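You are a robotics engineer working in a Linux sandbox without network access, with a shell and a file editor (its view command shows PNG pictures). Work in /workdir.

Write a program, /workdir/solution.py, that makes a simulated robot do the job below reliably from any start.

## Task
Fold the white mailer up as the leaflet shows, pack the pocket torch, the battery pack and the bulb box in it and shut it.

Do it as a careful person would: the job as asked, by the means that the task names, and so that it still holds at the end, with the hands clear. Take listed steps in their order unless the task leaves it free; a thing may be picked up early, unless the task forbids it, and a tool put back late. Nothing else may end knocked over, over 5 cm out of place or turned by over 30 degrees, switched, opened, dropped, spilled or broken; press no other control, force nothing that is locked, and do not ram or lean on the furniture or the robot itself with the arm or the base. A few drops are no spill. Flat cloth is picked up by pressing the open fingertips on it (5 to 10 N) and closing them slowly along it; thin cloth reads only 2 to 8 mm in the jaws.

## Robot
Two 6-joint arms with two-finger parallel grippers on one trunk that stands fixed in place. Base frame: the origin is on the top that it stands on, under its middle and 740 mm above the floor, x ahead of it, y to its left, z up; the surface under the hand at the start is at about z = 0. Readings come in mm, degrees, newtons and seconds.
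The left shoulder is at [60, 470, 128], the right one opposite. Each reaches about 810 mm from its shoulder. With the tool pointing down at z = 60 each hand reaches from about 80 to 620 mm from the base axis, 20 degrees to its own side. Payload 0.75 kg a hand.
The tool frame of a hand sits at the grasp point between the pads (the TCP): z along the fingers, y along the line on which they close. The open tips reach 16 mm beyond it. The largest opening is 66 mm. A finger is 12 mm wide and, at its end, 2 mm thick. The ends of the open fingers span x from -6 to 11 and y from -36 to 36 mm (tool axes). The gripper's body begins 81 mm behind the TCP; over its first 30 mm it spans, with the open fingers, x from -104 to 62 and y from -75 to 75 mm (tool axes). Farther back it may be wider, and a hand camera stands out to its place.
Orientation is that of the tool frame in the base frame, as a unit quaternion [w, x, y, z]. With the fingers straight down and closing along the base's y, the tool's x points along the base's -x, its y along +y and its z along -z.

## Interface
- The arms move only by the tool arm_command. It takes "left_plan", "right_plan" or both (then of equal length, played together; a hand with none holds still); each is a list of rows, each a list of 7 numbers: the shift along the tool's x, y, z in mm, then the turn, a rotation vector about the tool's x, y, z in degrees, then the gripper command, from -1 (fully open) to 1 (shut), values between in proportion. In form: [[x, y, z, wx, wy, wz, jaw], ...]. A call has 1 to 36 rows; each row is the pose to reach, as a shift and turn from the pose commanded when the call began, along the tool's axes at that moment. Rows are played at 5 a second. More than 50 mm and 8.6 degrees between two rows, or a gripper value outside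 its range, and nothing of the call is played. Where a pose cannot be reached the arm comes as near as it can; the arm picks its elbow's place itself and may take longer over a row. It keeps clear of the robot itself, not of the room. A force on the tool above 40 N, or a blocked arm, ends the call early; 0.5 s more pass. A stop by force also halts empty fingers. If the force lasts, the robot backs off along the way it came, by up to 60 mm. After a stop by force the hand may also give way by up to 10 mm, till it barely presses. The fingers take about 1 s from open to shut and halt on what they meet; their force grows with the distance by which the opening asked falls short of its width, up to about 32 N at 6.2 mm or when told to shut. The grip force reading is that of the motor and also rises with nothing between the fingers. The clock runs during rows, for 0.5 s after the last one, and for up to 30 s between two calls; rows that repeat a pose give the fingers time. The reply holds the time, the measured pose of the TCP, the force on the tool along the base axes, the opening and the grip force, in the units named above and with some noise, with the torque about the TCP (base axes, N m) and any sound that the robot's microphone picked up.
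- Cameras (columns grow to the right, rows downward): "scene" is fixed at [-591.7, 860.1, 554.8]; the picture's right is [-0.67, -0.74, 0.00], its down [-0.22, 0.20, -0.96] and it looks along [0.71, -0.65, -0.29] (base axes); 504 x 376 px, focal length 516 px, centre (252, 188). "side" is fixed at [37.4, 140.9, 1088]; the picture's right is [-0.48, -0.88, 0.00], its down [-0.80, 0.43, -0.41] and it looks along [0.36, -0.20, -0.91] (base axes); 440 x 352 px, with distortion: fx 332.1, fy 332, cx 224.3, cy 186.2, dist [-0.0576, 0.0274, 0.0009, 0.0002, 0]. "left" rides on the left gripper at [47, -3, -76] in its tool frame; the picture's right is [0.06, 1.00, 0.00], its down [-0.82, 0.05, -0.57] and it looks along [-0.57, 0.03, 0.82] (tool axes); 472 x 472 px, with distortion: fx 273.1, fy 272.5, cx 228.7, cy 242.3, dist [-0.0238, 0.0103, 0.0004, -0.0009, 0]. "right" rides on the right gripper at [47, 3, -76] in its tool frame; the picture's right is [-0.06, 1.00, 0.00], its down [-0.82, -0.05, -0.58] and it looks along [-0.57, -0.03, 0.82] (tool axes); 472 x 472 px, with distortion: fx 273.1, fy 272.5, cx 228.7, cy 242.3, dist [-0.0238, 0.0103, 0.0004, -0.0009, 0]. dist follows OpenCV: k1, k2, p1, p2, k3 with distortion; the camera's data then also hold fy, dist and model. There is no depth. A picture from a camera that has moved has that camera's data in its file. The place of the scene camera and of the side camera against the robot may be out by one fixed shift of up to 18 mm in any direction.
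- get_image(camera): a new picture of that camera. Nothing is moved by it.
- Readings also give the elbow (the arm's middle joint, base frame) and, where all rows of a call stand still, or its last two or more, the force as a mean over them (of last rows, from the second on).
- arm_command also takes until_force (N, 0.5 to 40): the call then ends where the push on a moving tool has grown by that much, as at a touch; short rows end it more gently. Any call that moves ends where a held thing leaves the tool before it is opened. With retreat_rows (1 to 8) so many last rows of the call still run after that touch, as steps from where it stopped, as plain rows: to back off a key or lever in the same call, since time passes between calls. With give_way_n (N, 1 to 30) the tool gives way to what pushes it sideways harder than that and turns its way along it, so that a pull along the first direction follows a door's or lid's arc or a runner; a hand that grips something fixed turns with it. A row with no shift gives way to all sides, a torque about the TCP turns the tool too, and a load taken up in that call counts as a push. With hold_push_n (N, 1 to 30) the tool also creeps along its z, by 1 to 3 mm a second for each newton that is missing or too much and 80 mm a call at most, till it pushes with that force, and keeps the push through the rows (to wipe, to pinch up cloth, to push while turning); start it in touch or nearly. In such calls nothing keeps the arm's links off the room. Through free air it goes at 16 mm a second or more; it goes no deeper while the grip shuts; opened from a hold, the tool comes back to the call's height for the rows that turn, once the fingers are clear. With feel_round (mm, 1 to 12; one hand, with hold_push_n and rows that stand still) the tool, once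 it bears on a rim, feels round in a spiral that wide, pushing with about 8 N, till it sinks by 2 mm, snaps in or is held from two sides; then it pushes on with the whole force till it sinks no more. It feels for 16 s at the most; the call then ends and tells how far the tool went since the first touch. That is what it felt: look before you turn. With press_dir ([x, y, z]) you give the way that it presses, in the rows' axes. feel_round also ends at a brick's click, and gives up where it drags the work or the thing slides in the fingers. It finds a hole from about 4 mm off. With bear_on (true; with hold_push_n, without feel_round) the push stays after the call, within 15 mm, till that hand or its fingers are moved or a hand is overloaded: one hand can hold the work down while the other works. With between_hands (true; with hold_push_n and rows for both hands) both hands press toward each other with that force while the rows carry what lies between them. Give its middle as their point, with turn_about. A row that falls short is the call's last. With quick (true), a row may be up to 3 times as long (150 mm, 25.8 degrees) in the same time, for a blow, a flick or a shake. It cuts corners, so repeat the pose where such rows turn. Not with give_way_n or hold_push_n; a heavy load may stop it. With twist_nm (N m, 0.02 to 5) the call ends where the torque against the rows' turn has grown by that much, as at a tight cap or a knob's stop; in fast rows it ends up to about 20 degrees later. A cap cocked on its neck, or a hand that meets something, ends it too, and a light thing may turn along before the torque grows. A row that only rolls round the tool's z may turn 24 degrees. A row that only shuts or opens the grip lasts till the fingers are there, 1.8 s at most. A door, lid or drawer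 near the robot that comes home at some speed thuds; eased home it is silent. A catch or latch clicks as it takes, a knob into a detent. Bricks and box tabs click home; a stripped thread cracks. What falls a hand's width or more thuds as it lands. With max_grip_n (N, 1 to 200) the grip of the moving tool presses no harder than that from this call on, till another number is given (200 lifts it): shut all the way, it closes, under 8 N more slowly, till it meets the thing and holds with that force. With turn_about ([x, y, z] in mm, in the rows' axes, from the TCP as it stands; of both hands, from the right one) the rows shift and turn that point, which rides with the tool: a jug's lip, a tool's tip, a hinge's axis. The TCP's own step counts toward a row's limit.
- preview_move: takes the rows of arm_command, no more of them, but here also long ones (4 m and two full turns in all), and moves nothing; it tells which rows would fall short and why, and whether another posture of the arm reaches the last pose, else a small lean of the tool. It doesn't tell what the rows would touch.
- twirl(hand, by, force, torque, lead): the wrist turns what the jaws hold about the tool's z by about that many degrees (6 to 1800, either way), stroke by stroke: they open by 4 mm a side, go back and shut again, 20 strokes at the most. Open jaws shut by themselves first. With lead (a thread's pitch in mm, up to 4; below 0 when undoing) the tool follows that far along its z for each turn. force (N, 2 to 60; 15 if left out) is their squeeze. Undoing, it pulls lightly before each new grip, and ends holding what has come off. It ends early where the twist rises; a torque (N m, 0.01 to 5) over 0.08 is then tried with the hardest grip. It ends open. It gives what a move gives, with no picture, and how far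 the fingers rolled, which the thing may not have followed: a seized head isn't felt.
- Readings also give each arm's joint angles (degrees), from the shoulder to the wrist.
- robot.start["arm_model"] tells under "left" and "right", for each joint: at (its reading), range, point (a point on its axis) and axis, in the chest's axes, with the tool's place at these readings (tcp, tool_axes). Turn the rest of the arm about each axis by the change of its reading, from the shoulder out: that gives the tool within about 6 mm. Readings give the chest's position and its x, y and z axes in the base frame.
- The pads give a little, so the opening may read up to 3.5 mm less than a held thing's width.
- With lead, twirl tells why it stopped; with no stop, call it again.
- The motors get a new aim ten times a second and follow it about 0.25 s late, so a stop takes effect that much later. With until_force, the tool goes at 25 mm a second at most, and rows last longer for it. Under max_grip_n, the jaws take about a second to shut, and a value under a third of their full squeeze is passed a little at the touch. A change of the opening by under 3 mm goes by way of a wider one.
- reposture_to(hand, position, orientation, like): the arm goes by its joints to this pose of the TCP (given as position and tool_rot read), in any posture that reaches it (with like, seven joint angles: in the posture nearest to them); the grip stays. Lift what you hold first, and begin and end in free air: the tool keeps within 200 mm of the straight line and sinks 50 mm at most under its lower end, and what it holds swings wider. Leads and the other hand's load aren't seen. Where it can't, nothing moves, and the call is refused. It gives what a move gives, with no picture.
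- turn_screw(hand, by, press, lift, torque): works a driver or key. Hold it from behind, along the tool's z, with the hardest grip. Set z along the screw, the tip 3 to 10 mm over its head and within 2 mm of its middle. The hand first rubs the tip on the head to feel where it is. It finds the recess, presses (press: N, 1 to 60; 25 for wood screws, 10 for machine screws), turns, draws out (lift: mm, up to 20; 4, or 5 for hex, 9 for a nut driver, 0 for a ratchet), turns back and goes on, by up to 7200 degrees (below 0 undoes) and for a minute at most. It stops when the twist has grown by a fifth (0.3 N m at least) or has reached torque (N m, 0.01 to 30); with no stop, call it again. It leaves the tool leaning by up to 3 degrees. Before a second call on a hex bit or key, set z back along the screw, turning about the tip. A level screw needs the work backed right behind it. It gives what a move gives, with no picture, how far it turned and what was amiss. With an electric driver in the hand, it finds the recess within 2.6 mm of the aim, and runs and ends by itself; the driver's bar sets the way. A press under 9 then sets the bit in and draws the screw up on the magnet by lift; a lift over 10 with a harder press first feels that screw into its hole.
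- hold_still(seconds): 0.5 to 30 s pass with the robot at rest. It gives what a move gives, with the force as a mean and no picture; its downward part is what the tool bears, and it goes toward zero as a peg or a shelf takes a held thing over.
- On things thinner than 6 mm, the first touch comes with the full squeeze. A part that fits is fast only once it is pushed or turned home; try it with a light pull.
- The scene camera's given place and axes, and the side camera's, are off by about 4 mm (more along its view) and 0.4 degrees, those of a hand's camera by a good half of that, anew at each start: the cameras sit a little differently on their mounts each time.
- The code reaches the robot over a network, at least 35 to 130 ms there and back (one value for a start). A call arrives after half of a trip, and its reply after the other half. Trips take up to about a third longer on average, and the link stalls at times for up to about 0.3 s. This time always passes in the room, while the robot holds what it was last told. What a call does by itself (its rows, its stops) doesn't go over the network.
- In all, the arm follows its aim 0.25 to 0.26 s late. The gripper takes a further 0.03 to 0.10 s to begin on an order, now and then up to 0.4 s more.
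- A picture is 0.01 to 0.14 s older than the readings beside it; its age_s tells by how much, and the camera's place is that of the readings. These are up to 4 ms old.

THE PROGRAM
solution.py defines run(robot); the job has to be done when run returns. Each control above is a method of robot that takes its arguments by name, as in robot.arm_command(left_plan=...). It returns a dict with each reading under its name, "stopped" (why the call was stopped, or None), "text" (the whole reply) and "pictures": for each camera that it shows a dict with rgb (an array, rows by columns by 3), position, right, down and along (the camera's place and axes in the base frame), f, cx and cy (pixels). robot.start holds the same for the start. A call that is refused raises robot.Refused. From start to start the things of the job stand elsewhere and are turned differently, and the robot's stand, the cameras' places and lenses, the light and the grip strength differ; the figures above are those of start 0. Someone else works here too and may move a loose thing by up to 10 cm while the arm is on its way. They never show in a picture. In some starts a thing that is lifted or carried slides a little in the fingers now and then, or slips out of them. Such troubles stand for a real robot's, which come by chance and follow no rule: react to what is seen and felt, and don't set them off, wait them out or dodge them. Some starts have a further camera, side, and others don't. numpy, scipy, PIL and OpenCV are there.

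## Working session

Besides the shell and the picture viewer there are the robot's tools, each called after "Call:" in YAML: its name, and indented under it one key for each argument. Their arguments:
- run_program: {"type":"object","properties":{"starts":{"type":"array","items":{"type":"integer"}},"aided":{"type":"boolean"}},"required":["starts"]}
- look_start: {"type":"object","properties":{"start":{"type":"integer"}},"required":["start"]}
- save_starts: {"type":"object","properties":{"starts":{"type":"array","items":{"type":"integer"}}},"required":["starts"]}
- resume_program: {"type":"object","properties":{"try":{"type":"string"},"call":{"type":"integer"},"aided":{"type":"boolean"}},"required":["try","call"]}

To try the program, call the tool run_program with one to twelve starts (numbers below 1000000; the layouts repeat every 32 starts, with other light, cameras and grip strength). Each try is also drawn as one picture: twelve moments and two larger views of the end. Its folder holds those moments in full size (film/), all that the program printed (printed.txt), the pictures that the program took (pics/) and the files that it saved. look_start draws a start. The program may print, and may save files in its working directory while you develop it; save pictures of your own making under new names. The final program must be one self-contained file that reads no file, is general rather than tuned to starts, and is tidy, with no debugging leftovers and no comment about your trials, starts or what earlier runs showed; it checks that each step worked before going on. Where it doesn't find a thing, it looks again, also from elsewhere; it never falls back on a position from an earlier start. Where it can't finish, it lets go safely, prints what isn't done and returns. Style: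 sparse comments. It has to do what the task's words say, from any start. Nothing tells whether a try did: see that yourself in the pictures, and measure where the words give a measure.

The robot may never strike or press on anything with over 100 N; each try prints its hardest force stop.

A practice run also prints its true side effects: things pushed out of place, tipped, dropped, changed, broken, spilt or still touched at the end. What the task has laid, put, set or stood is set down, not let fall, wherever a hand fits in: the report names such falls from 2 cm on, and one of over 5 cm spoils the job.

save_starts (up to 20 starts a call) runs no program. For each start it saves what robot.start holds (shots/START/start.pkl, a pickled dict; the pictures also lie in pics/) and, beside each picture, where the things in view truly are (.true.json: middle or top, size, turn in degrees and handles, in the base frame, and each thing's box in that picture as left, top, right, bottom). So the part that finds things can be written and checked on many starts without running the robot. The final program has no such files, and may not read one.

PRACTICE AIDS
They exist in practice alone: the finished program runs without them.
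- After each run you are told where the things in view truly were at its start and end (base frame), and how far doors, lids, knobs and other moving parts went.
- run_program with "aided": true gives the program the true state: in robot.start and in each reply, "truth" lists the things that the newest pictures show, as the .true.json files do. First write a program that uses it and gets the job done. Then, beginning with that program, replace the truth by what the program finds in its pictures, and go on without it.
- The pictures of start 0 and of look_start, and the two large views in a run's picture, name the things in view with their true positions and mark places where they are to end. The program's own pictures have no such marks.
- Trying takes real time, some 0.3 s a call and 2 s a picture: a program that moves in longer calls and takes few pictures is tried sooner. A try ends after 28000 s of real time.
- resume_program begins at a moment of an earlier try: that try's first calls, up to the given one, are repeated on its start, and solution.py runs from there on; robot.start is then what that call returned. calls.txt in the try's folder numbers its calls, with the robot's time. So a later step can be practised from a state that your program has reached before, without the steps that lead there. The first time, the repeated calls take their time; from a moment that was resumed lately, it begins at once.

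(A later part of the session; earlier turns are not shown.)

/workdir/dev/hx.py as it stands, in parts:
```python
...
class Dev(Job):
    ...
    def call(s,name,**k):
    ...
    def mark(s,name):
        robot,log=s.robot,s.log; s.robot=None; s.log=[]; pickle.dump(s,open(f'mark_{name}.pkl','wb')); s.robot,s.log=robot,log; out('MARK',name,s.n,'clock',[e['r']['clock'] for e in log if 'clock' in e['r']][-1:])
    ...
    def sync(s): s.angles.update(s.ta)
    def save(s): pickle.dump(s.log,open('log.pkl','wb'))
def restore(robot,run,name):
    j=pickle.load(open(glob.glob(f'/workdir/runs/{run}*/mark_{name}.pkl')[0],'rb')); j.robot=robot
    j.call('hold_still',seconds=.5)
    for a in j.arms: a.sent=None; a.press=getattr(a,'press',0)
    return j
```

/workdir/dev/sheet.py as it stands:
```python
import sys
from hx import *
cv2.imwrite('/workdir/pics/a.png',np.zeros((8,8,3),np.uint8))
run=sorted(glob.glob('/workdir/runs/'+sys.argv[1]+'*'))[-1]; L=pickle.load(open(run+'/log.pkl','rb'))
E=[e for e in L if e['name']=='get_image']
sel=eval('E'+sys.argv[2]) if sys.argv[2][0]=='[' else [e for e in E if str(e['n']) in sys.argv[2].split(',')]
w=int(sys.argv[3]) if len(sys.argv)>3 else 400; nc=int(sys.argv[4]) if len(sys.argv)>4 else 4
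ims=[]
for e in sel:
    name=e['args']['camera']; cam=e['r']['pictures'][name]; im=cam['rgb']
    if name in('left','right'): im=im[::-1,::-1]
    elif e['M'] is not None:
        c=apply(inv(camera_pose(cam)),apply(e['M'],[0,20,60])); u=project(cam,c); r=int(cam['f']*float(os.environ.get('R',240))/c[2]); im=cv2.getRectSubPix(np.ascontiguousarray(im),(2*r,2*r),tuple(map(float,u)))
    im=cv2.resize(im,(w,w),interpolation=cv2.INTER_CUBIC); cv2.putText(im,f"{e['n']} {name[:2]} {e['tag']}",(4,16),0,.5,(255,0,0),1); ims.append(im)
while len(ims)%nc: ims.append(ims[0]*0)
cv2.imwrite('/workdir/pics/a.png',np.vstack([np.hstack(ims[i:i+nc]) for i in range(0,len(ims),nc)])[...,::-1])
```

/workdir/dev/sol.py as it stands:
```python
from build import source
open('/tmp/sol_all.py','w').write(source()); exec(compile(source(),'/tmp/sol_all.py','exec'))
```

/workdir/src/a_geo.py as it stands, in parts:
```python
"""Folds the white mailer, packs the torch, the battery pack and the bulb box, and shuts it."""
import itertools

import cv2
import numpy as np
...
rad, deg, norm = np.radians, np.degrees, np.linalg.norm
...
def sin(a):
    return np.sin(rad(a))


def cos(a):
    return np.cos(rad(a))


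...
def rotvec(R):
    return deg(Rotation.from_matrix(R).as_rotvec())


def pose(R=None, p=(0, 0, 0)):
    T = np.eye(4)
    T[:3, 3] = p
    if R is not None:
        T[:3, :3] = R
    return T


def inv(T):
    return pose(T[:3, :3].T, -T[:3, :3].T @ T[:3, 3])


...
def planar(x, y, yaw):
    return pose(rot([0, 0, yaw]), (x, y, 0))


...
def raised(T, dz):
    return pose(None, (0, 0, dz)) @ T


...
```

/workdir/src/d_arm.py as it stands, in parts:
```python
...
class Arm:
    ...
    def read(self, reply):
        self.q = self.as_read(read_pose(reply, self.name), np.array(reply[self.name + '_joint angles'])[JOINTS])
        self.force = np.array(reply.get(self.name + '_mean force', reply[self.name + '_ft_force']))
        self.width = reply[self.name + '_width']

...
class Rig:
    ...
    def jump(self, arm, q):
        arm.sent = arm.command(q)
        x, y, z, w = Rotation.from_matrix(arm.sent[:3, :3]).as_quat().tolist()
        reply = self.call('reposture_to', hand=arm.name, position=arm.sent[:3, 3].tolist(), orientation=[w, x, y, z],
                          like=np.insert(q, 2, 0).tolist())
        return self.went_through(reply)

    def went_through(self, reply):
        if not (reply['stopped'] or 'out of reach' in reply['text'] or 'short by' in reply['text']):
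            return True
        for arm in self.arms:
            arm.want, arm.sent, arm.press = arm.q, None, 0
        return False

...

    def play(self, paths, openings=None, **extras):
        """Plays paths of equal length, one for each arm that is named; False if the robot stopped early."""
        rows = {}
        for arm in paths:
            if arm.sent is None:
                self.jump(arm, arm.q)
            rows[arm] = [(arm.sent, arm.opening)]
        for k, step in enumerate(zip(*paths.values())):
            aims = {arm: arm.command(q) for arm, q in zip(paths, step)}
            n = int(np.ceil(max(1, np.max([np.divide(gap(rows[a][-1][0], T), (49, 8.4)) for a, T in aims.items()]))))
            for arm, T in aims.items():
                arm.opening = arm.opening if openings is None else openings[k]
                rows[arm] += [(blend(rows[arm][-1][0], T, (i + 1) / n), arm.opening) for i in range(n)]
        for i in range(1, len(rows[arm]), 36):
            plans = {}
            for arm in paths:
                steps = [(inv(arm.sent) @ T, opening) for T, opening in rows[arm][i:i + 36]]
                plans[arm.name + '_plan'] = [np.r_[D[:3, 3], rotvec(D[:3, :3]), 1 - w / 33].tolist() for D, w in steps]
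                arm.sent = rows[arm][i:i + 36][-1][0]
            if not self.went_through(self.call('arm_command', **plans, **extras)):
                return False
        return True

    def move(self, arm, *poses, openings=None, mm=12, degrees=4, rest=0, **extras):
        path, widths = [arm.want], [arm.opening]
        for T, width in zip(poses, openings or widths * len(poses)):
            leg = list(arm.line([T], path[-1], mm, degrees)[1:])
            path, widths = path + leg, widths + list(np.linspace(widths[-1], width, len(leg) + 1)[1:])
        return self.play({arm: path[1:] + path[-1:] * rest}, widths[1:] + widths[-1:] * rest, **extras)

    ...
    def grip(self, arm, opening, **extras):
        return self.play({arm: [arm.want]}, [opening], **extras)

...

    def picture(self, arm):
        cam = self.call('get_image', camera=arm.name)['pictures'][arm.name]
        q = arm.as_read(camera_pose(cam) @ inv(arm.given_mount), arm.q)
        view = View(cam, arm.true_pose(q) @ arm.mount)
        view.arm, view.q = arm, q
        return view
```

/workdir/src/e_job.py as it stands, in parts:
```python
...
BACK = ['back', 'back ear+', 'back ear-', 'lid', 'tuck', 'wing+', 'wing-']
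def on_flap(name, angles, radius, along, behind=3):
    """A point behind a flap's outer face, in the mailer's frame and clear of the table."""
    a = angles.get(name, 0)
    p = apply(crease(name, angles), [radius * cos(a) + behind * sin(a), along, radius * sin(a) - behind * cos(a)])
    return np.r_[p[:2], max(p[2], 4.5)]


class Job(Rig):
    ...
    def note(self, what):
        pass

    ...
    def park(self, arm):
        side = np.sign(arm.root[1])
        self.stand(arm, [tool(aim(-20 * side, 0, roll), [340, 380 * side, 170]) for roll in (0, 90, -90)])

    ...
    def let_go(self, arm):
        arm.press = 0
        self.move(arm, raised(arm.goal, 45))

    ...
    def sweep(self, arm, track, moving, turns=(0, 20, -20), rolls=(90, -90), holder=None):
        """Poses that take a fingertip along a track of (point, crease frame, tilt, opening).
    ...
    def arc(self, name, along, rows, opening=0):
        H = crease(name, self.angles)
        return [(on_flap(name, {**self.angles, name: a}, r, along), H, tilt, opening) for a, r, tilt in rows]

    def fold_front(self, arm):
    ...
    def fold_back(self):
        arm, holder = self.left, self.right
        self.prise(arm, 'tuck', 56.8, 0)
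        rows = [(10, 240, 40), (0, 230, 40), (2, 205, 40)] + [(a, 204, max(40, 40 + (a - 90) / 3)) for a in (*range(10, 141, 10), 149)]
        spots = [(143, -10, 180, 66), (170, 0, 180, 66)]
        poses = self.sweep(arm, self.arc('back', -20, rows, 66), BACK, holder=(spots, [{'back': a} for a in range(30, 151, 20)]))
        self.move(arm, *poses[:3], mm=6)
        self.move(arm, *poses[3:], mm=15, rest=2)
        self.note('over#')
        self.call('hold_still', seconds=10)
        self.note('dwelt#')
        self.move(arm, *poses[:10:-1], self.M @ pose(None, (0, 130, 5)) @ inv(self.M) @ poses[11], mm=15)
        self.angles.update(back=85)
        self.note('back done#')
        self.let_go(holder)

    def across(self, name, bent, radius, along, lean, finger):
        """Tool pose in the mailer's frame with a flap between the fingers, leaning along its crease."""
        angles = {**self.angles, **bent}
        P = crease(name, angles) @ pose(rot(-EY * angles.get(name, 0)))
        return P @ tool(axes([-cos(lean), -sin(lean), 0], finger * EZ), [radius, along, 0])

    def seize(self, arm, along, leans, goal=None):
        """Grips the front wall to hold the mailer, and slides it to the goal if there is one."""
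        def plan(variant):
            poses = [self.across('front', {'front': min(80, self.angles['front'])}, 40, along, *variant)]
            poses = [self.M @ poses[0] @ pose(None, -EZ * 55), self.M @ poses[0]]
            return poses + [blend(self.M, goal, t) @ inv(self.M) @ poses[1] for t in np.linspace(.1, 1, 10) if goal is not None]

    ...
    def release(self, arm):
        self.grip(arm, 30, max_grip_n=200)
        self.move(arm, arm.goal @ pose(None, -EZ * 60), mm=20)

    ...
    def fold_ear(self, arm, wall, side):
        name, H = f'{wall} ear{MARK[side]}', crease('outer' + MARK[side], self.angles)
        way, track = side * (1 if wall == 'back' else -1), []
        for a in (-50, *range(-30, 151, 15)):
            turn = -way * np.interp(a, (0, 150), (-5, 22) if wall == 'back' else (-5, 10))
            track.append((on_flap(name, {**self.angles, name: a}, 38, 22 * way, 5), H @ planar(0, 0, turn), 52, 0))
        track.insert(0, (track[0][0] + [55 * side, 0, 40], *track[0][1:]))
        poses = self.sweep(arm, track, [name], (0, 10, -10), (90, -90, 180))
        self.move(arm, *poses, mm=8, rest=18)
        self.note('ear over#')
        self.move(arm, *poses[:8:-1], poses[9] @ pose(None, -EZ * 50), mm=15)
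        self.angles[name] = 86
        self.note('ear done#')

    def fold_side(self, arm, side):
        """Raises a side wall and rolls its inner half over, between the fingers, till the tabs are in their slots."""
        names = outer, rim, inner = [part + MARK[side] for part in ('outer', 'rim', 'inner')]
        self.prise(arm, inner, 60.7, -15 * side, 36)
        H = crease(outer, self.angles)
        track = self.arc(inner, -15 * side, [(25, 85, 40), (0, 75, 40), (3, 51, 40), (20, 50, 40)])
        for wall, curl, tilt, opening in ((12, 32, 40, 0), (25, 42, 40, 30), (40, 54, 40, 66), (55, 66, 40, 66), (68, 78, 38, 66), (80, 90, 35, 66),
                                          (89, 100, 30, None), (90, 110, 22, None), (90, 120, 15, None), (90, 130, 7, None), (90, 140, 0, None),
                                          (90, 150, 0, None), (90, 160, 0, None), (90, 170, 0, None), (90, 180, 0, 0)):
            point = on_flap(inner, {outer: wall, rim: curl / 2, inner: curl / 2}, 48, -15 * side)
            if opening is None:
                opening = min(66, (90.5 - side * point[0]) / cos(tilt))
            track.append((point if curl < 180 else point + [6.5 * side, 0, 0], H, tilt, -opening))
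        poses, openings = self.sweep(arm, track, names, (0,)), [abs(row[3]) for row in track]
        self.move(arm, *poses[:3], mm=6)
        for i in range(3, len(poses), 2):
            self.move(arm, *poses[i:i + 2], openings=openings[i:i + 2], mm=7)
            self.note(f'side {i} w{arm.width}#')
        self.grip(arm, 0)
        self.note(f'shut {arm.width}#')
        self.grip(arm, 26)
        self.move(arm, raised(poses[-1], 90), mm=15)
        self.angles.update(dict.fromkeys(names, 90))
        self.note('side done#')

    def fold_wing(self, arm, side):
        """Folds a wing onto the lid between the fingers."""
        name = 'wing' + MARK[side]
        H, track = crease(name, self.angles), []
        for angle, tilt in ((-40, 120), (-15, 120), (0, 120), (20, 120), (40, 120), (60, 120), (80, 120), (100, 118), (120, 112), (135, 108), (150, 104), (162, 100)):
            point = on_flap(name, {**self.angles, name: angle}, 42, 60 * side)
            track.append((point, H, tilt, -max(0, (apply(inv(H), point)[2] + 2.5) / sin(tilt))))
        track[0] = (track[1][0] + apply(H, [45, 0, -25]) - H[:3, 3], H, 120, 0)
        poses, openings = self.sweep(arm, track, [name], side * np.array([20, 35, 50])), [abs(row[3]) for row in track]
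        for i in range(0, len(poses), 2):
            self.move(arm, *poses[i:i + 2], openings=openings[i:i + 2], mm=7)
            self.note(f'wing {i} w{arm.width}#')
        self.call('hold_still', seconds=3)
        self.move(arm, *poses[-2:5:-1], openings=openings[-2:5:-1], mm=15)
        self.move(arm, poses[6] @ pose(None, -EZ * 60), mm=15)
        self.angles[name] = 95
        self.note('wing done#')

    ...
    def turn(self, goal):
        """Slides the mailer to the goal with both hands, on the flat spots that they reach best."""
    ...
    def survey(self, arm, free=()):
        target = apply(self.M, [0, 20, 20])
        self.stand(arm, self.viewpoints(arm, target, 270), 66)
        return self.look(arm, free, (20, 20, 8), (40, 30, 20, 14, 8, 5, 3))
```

View /workdir/pics/a.png

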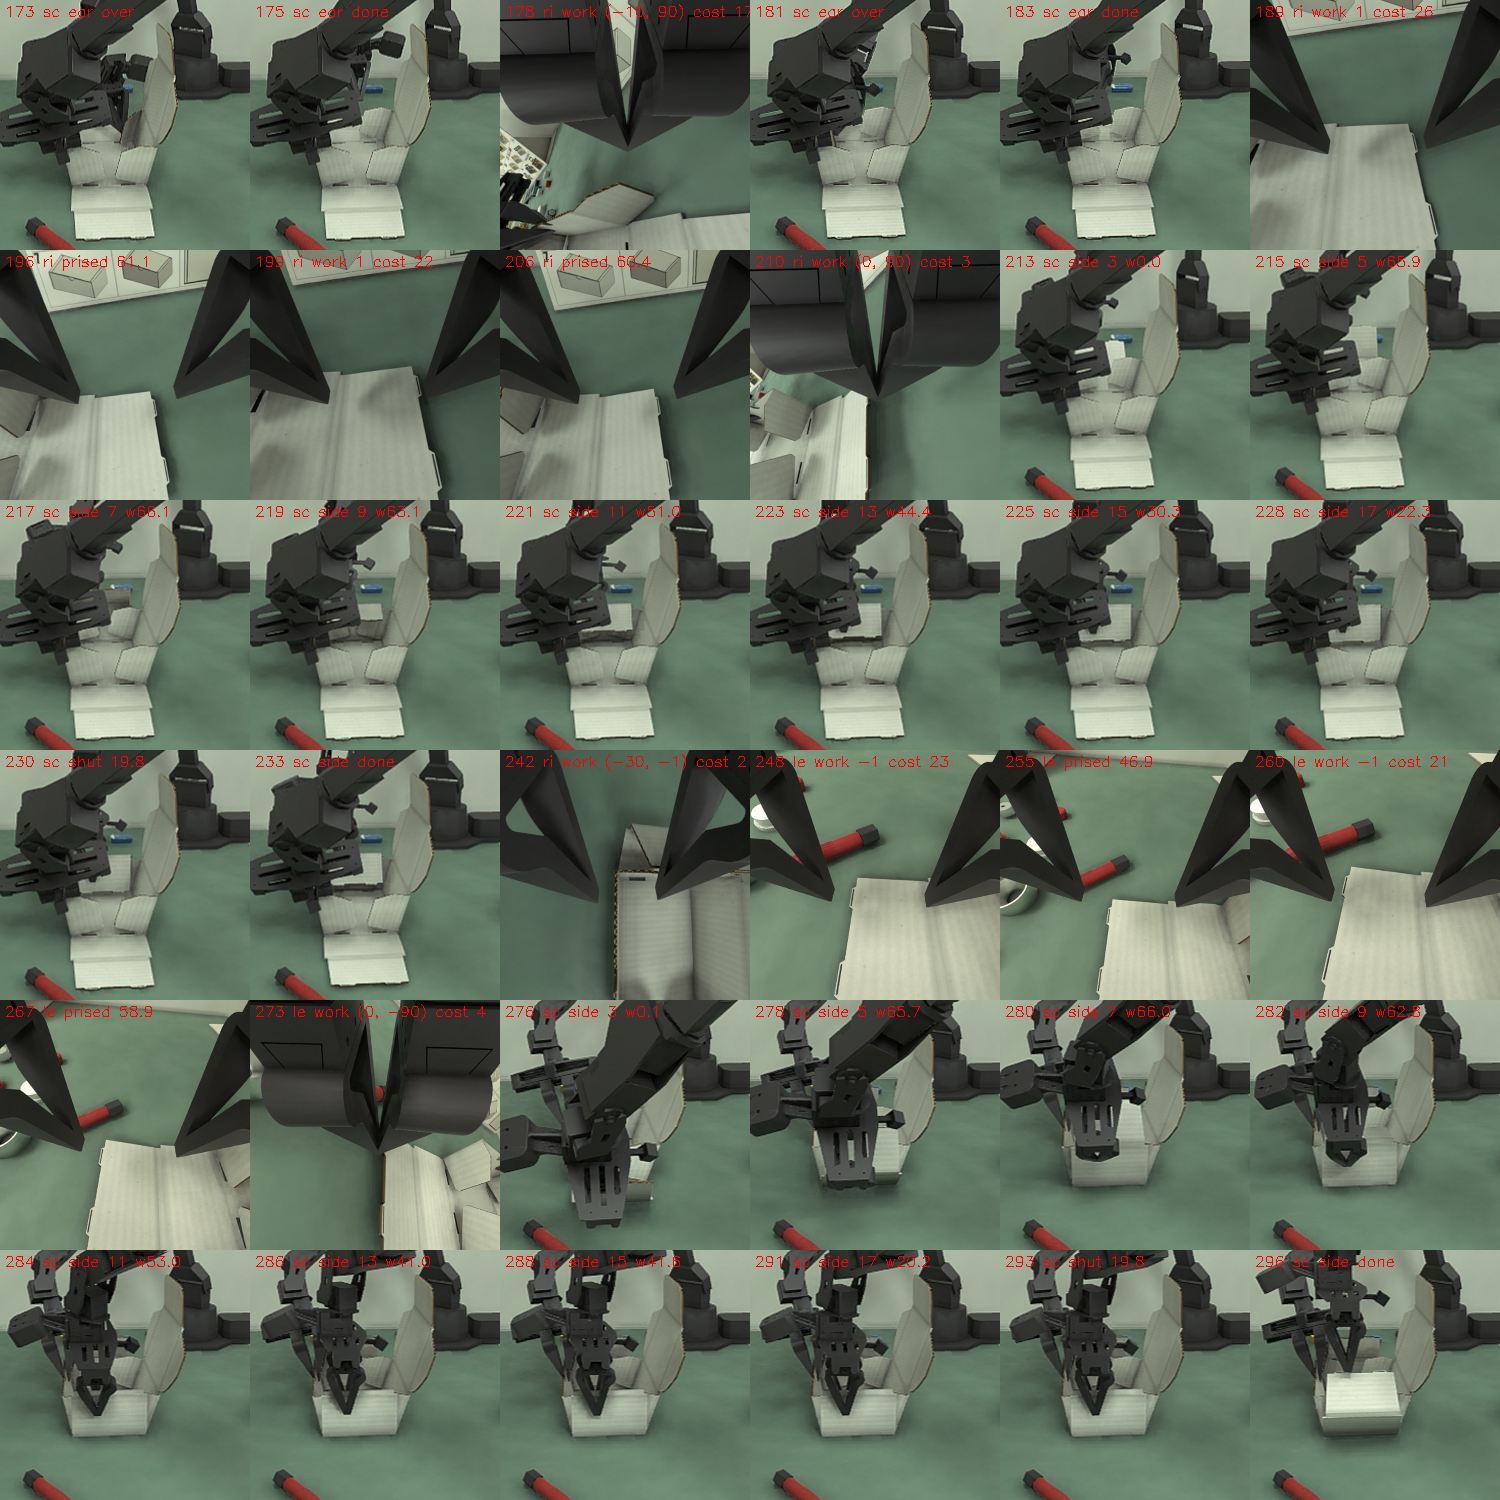

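```bash
cd /workdir; python3 - <<'EOF'
p='src/d_arm.py'; s=open(p).read()
a=s.index("        for i in range(1, len(rows[arm]), 36):"); b=s.index("    def move(self")
s=s[:a]+'''        i = 1
        while i < len(rows[arm]):
            plans = {}
            for arm in paths:
                if arm.sent is None:
                    self.jump(arm, arm.q)
                steps = [(inv(arm.sent) @ T, opening) for T, opening in rows[arm][i:i + 36]]
                plans[arm.name + '_plan'] = [np.r_[D[:3, 3], rotvec(D[:3, :3]), 1 - w / 33].tolist() for D, w in steps]
                arm.sent = rows[arm][i:i + 36][-1][0]
            reply = self.call('arm_command', **plans, **extras)
            slipped = re.search(r'row (\\d+).*left the tool', reply['stopped'] or '')
            if slipped and not carrying:
                i += max(1, int(slipped[1]) - 1)
                for arm in paths:
                    arm.sent = None
            elif self.went_through(reply):
                i += 36
            else:
                return False
        for arm, path in paths.items():
            arm.want = path[-1]
        return True

'''+s[b:]
s=s.replace("def play(self, paths, openings=None, **extras):","def play(self, paths, openings=None, carrying=False, **extras):")
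s=s.replace('''    def picture(self, arm):''','''    def insist(self, arm, T, most=20):
        """Pushes on till the hand is at the pose in spite of what resists it."""
        more = np.zeros(3)
        for _ in range(2):
            more += (T - arm.at)[:3, 3]
            self.move(arm, pose(None, more * min(1, most / norm(more))) @ T, mm=4, rest=1)

    def picture(self, arm):''')
open(p,'w').write(s)
p='src/a_geo.py'; s=open(p).read()
s=s.replace("import itertools\n","import itertools\nimport re\n")
open(p,'w').write(s)

p='src/e_job.py'; s=open(p).read()
a=s.index("        rows = [(10, 240, 40), (0, 230, 40)"); b=s.index("    def across")
s=s[:a]+'''        rows = [(10, 240, 40), (0, 230, 40), (2, 205, 40)] + [(a, 204, max(40, 40 + (a - 90) / 3)) for a in range(10, 141, 10)]
        spots = [(143, -10, 180, 66), (170, 0, 180, 66)]
        poses = self.sweep(arm, self.arc('back', -20, rows, 66), BACK, holder=(spots, [{'back': a} for a in range(30, 151, 20)]))
        self.move(arm, *poses[:3], mm=6)
        self.move(arm, *poses[3:], mm=15, rest=12)
        self.note('over')
        self.move(arm, *poses[:10:-1], self.M @ pose(None, (0, 170, 5)) @ inv(self.M) @ poses[11], mm=15)
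        self.angles.update(back=70)
        self.note('raised#')
        rows = [(35, 110, 55), (50, 50, 55)] + [(a, 50 - a / 40, 55) for a in (*range(60, 151, 15), 154)]
        poses = self.sweep(arm, self.arc('back', -45, rows), BACK, (0, 15, -15))
        self.move(arm, *poses, mm=8)
        self.note('over')
        self.insist(arm, poses[-1])
        self.call('hold_still', seconds=10)
        self.note('dwelt#')
        self.move(arm, *poses[:2:-1], poses[0], mm=12)
        self.angles.update(back=88)
        self.note('back done#')
        self.let_go(holder)

'''+s[b:]
s=s.replace("{'front': min(80, self.angles['front'])}","{'front': 90}")
s=s.replace("for a in (-50, *range(-30, 151, 15)):","for a in (-50, *range(-30, 136, 15), 145):").replace("38, 22 * way, 5)","38, 17 * way, 5)")
a=s.index("        for wall, curl, tilt, opening in"); b=s.index("    def fold_wing")
s=s[:a]+'''        for wall, curl, tilt, opening in ((12, 32, 40, 0), (25, 42, 40, 30), (40, 54, 40, 66), (55, 66, 40, 66), (68, 78, 38, 66), (80, 90, 36, 66),
                                          (89, 100, 35, None), (90, 110, 33, None), (90, 120, 30, None), (90, 130, 27, None), (90, 140, 24, None),
                                          (90, 150, 20, None), (90, 160, 17, None)):
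            point = on_flap(inner, {outer: wall, rim: curl / 2, inner: curl / 2}, 48, -15 * side)
            if opening is None:
                opening = min(66, (90.5 - side * point[0]) / cos(tilt))
            track.append((point, H, tilt, -opening))
        track += [(np.array([side * (90.3 - w * cos(tilt) / 2), -15, 15 + w * sin(tilt) / 2]), H, tilt, 0) for tilt, w in ((15, 20), (7, 14), (0, 10), (-6, 10))]
        poses, openings = self.sweep(arm, track, names, (0,)), [abs(row[3]) for row in track]
        self.move(arm, *poses[:3], mm=6)
        for i in range(3, len(poses) - 4, 2):
            self.move(arm, *poses[i:i + 2], openings=openings[i:i + 2], mm=7)
            self.note(f'side {i} w{arm.width}#')
        for _ in range(3):
            self.move(arm, poses[-4], openings=[26], mm=5)
            self.note(f'open {arm.width}')
            self.grip(arm, 0, max_grip_n=200)
            self.note(f'shut {arm.width}#')
            for T in poses[-3:]:
                self.move(arm, T, mm=3, degrees=2)
                self.note(f'turn {arm.width}')
            self.grip(arm, 26)
            self.note(f'eased {arm.width}#')
        self.grip(arm, 40)
        self.move(arm, poses[-2], raised(poses[-2], 90), mm=15)
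        self.angles.update(dict.fromkeys(names, 90))
        self.note('side done#')

'''+s[b:]
open(p,'w').write(s)
EOF
cat > dev/x2.py <<'EOF'
from hx import *
def run(robot):
    j=restore(robot,'019','placed'); L,R=j.arms
    try:
        j.turn(planar(225,-110,0)); j.park(L); j.survey(R)
        j.fold_front(R); j.park(R); j.mark('front')
        j.fold_back(); j.park(L); j.sync(); j.survey(R,{'back':10,'lid':15}); j.mark('back')
        j.seize(R,0,(0,-15,15,-30),planar(290,-50,90)); j.release(R); j.survey(R,{'back':10,'lid':15,'front':10}); j.mark('turned')
        j.seize(R,-45,(-30,-45))
        j.fold_ear(L,'back',1); j.fold_ear(L,'front',1)
        j.release(R); j.park(R); j.seize(L,45,(30,45))
        j.fold_ear(R,'back',-1); j.fold_ear(R,'front',-1); j.park(R); j.mark('ears')
        j.sync(); j.fold_side(R,-1)
    finally: j.save()
EOF
cd dev; TOP=2 WHY=20 python3 fk.py x2 2 'side ,wing ,look,shut,ear,seized,prised,lid,stra,lean,turn,open,eased' 2>&1| tail -n +10 | grep -v '^  File\|^    [a-z~ ]*[~^]'
```

```text
 91 work (0, -90) cost 4:
 94 hold (170, 0, 180, 66) 30 180 cost 4: r(170,0,4) e(0,0,0) F(0,-3,-1)
100 over: l(20,-120,162) e(0,0,0) F(0,-1,-3)
102 raised: l(20,200,232) e(0,0,0) F(0,-1,-3)
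102 work (-15, -90) cost 14:
106 over: l(45,12,24) e(0,0,0) F(0,-1,-3)
110 dwelt: l(45,12,24) e(0,0,0) F(0,-1,-3)
112 back done: l(45,144,62) e(0,0,0) F(0,-1,-3)
MARK back 117 clock [130.0]
117 work (15, 1) cost 1:
125 carried: r(0,-52,42) e(0,0,0) F(-3,0,-1)
      11 fast 0 room 39 q5 87 clear -4 at 0/3 sph11 -4 vs (-54,36,216) q(52,10,90,23,87,20)
      11 fast 0 room 15 q5 88 clear -4 at 0/3 sph11 -4 vs (-54,36,216) q(52,10,90,-157,-88,-160)
MARK turned 131 clock [151.40000000000003]
131 work (-30, 1) cost 3:
138 work (0, -90) cost 17:
146 work (-10, -90) cost 14:
157 work (45, -1) cost 2:
163 work (0, 90) cost 16:
171 work (10, 90) cost 14:
MARK ears 180 clock [247.0000000000001]
      0 fast 5 room 42 q5 46 clear 4 at 18/31 sph2 4 vs (-84,-30,60) q(42,6,120,2,51,37)
      1 fast 5 room 33 q5 46 clear -21 at 16/31 sph4 -21 vs (-132,60,132) q(42,6,122,2,51,-142)
180 work 1 cost 26:
      0 fast 7 room 37 q5 33 clear 7 at 16/28 sph5 7 vs (-120,54,126) q(10,0,140,57,48,-35)
      0 the right hand cannot reach [ 309. -173.   91.] q(10,0,140,-123,-49,148)
189 work (0, 90) cost 23:
time 307 cpu 3
```

Call:
resume_program:
  try: "019_start2"
  call: 41
  aided: true

```text
start 2: the program ran to its end; ended at 406 s after 215 calls; force stops 0; side effects: mailer front is still touched; picture: runs/032_start2/film.png
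truly, at the start (base frame, mm): white mailer middle [247.0, -228.0, 2.0], turned -22.0 degrees; pocket torch middle [390.0, 185.0, 9.0], turned -54.0 degrees; white mailer inside top [249.0, -225.0, 3.0], turned -22.0 degrees; battery pack middle [231.0, -447.0, 8.0], turned 1.0 degrees; bulb box middle [353.0, -453.0, 8.0], turned 112.0 degrees; white mailer tuck flap middle [340.0, -2.0, 2.0], turned to -0.0 degrees (shut 90.0, open 0.0); white mailer lid middle [311.0, -74.0, 2.0], turned to -0.0 degrees (shut 90.0, open 0.0); white mailer left lid wing middle [218.0, -36.0, 2.0], turned to 0.0 degrees (shut 90.0, open 0.0); white mailer back wall middle [279.0, -150.0, 2.0], turned to -0.0 degrees (shut 90.0, open 0.0); white mailer left back ear middle [179.0, -111.0, 2.0], turned to 0.0 degrees (shut 90.0, open 0.0); white mailer right lid wing middle [403.0, -112.0, 2.0], turned to 0.0 degrees (shut 90.0, open 0.0); white mailer right front ear middle [316.0, -346.0, 2.0], turned to -0.0 degrees (shut 90.0, open 0.0); white mailer right back ear middle [379.0, -193.0, 2.0], turned to 0.0 degrees (shut 90.0, open 0.0); white mailer right inner wall middle [422.0, -300.0, 2.0], turned to 0.0 degrees (shut 90.0, open 0.0); white mailer right wall top middle [391.0, -287.0, 2.0], turned to 0.0 degrees (shut 90.0, open 0.0); white mailer right outer wall middle [358.0, -274.0, 2.0], turned to -0.0 degrees (shut 90.0, open 0.0)
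truly, at the end (base frame, mm): white mailer middle [288.0, -44.0, 2.0], turned 92.0 degrees; pocket torch middle [322.0, 174.0, 11.0], turned -53.0 degrees; white mailer inside top [284.0, -44.0, 3.0], turned 92.0 degrees; battery pack middle [231.0, -447.0, 8.0], turned 1.0 degrees; bulb box middle [353.0, -453.0, 8.0], turned 112.0 degrees; white mailer right front ear middle [314.0, 43.0, 32.0], turned to 86.7 degrees (shut 90.0, open 0.0); white mailer front wall middle [341.0, -42.0, 33.0], turned to 89.9 degrees (shut 90.0, open 0.0); white mailer left wall top middle [292.0, -129.0, 65.0], turned to 83.5 degrees (shut 90.0, open 0.0); white mailer left lid wing middle [227.0, -147.0, 115.0], turned to 0.1 degrees (shut 90.0, open 0.0); white mailer left inner wall middle [292.0, -125.0, 34.0], turned to 95.8 degrees (shut 90.0, open 0.0); white mailer left outer wall middle [292.0, -133.0, 33.0], turned to 89.6 degrees (shut 90.0, open 0.0); white mailer left front ear middle [321.0, -128.0, 32.0], turned to 89.5 degrees (shut 90.0, open 0.0); white mailer right back ear middle [251.0, 44.0, 35.0], turned to 78.4 degrees (shut 90.0, open 0.0); white mailer left back ear middle [259.0, -131.0, 34.0], turned to 89.4 degrees (shut 90.0, open 0.0); white mailer right outer wall middle [283.0, 76.0, 2.0], turned to -0.5 degrees (shut 90.0, open 0.0); white mailer lid middle [223.0, -47.0, 115.0], turned to 0.9 degrees (shut 90.0, open 0.0)
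truly, parts that move: white mailer tuck flap turns from 90 (shut) to 0 (open) degrees: -0 at the start, -0 to 42.4 on the way, 20.7 at the end; white mailer lid turns from 90 (shut) to 0 (open) degrees: -0 at the start, -0.1 to 10 on the way, 0.9 at the end; white mailer left lid wing turns from 90 (shut) to 0 (open) degrees: 0 at the start, 0 to 0.1 on the way, 0.1 at the end; white mailer back wall turns from 90 (shut) to 0 (open) degrees: -0 at the start, -0 to 147.9 on the way, 83.3 at the end; white mailer left back ear turns from 90 (shut) to 0 (open) degrees: 0 at the start, -27.8 to 141.5 on the way, 89.4 at the end; white mailer right lid wing turns from 90 (shut) to 0 (open) degrees: 0 at the start, 0 to 0.1 on the way, 0.1 at the end; white mailer right front ear turns from 90 (shut) to 0 (open) degrees: -0 at the start, -36.7 to 150.6 on the way, 86.7 at the end; white mailer right back ear turns from 90 (shut) to 0 (open) degrees: 0 at the start, -27.8 to 136.8 on the way, 78.4 at the end
```

```bash
cd /workdir; tail -n +21 runs/032*/dbg.txt | cut -c1-150; R=200 python3 dev/sheet.py 032 '[-12:]' 330 4
```

```text
105 look 118 0.98 : M(-1,1,0)
108 over: back=128 lid=8 tuck=25 M(-1,1,0) l(22,-120,167) e(2,0,4) F(-5,12,0)
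110 raised: back=67 lid=1 tuck=21 M(-1,1,0) l(21,199,231) e(1,-1,0) F(3,-5,1)
110 work (-15, -90) cost 14: M(-1,1,0)
115 look 0 0.00 : M(-1,1,0)
116 over: back=139 be+=-4 be-=-4 M(-1,-7,2) l(48,14,34) e(3,2,10) F(-6,14,10)
120 dwelt: back=148 be+=-28 be-=-28 M(-1,-9,3) l(48,8,29) e(9,-3,21) F(1,2,12)
122 back done: back=88 be+=-13 M(-1,-9,3) l(48,144,62) e(3,0,-1) F(4,-5,-2)
127 look 151 0.60 back~88 lid~0: M(2,1,0)
MARK back 127 clock [215.8]
127 work (15, 1) cost 1: M(2,1,0)
132 look 58 0.79 : M(2,2,0)
134 seized 1.9: be-=-13 M(2,2,0) r(-1,-53,39) e(-1,0,-2) F(0,0,3)
136 carried: back=84 M(5,0,0) t1 r(1,-52,41) e(1,0,0) F(-9,5,0)
142 look 98 0.89 back~91 lid~-2 front~87: back=88 M(1,-2,0)
MARK turned 142 clock [238.0]
142 work (-30, 1) cost 3: M(1,-2,0)
149 look 61 0.73 : M(1,-1,0)
151 seized 2.7: M(1,-1,0) r(-42,-53,44) e(3,0,2) F(-2,3,1)
151 work (0, -90) cost 19: M(1,-1,0)
155 look 35 0.34 : M(1,0,1)
158 ear over: be+=137 M(0,-1,2) l(58,24,19) e(1,-3,1) F(5,3,1)
160 ear done: back=85 be+=79 M(0,-1,2) l(138,9,48) e(0,-1,-1) F(-3,-4,-4)
160 work (0, -90) cost 14: M(0,-1,2)
163 look 90 0.83 : M(2,1,0)
166 ear over: fe+=151 M(2,2,0) l(56,-25,18) e(-1,2,-1) F(5,3,2)
168 ear done: fe+=87 M(2,2,0) l(139,-17,50) e(0,0,-1) F(-5,-4,-3)
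171 work (45, -1) cost 2: M(2,2,0)
175 look 70 0.54 : M(5,-2,-1)
177 seized 2.1: M(5,2,-1) l(43,-51,42) e(-2,1,1) F(5,3,2)
177 work (0, 90) cost 18: M(5,2,-1)
182 look 41 0.55 : M(4,-3,0)
185 ear over: be-=141 M(4,-4,0) r(-57,24,19) e(0,-3,1) F(-4,3,1)
187 ear done: be-=81 M(4,-4,0) r(-138,10,49) e(1,-1,0) F(2,-4,-2)
187 work (0, 90) cost 14: M(4,-4,0)
190 look 16 0.38 : M(4,-4,0)
193 ear over: fe-=146 M(3,-3,0) r(-55,-26,19) e(2,1,-1) F(-3,3,1)
195 ear done: fe-=84 M(3,-3,0) r(-138,-16,49) e(1,1,-2) F(3,-3,-4)
MARK ears 196 clock [337.2]
196 work 1 cost 26: M(3,-3,0)
201 look 31 0.79 : M(2,-1,0)
205 prised 62.3: fe-=86 i-=33 r-=4 M(2,-1,0) r(-185,-16,22) e(-2,-1,3) F(-8,5,13)
208 look 22 0.59 inner-~13 [17 23]: fe-=84 i-=13 r-=-0 M(1,0,1)
208 work (0, 90) cost 14: M(1,0,1)
214 look 53 0.49 : M(3,-2,0)
217 side 3 w0.0: i-=30 o-=9 r-=11 M(4,-5,0) r(-194,-18,50) e(-2,-3,1) F(-2,-1,-2)
219 side 5 w65.8: i-=35 o-=43 M(4,-5,0) r(-165,-17,77) e(0,-2,1) F(-3,-1,-2)
221 side 7 w66.3: back=83 be-=89 fe-=89 i-=29 o-=88 r-=8 M(4,-5,0) r(-98,-16,76) e(0,-1,0) F(-4,4,1)
223 side 9 w66.3: i-=36 o-=90 r-=59 M(4,-5,0) r(-64,-16,47) e(0,-1,1) F(-4,3,2)
225 side 11 w59.4: r-=79 M(4,-5,0) r(-64,-16,33) e(1,-1,2) F(-4,3,1)
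227 side 13 w44.7: i-=46 o-=89 r-=89 M(4,-5,0) r(-68,-17,25) e(2,-1,2) F(-4,3,3)
229 side 15 w29.7: i-=66 M(4,-4,0) r(-74,-16,19) e(2,-1,2) F(-3,2,2)
230 open 26.8: i-=73 M(4,-3,0) r(-78,-15,18) e(3,0,1) F(-3,3,1)
232 shut 21.5: i-=75 M(3,-4,0) r(-78,-15,18) e(3,0,1) F(-3,2,2)
233 turn 18.3: i-=86 r-=82 M(3,-4,0) r(-79,-15,20) e(4,0,4) F(-4,3,4)
234 turn 13.3: i-=105 o-=90 r-=69 M(3,-4,0) r(-81,-15,21) e(4,0,6) F(-11,8,6)
235 turn 8.8: i-=104 r-=77 M(4,-4,0) r(-84,-16,20) e(2,-1,6) F(-7,5,8)
237 eased 26.0: i-=102 M(4,-4,0) r(-84,-15,15) e(1,0,0) F(-5,3,3)
238 open 26.0: M(4,-4,0) r(-81,-16,17) e(0,-1,-1) F(4,-3,-2)
240 shut 16.0: r-=79 M(3,-4,0) r(-81,-15,17) e(0,0,0) F(6,-4,-1)
  241 !!  heard: click, click
241 turn 9.3: i-=98 r-=83 M(3,-3,0) r(-84,-15,16) e(-1,0,0) F(-7,5,3)
242 turn 8.2: M(3,-3,0) r(-85,-15,16) e(1,0,1) F(-4,4,2)
243 turn 9.0: M(3,-4,0) r(-85,-16,15) e(1,-1,1) F(-7,4,1)
245 eased 26.0: M(3,-4,0) r(-85,-16,15) e(1,-1,1) F(-5,3,1)
246 open 26.0: M(3,-4,0) r(-81,-16,17) e(0,-1,-1) F(5,-3,-2)
248 shut 16.0: M(3,-4,0) r(-81,-16,17) e(0,-1,0) F(5,-4,0)
249 turn 9.6: M(3,-3,0) t1 r(-84,-15,17) e(-1,0,1) F(-6,5,4)
250 turn 8.2: M(3,-3,0) r(-85,-15,16) e(1,0,1) F(-5,4,2)
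251 turn 9.0: i-=96 r-=84 M(3,-4,0) r(-84,-16,16) e(1,-1,1) F(-6,4,1)
253 eased 25.9: M(3,-4,0) r(-85,-16,15) e(0,-1,1) F(-6,3,1)
256 side done: M(3,-4,0) r(-85,-15,104) e(1,0,-1) F(0,0,-4)
```

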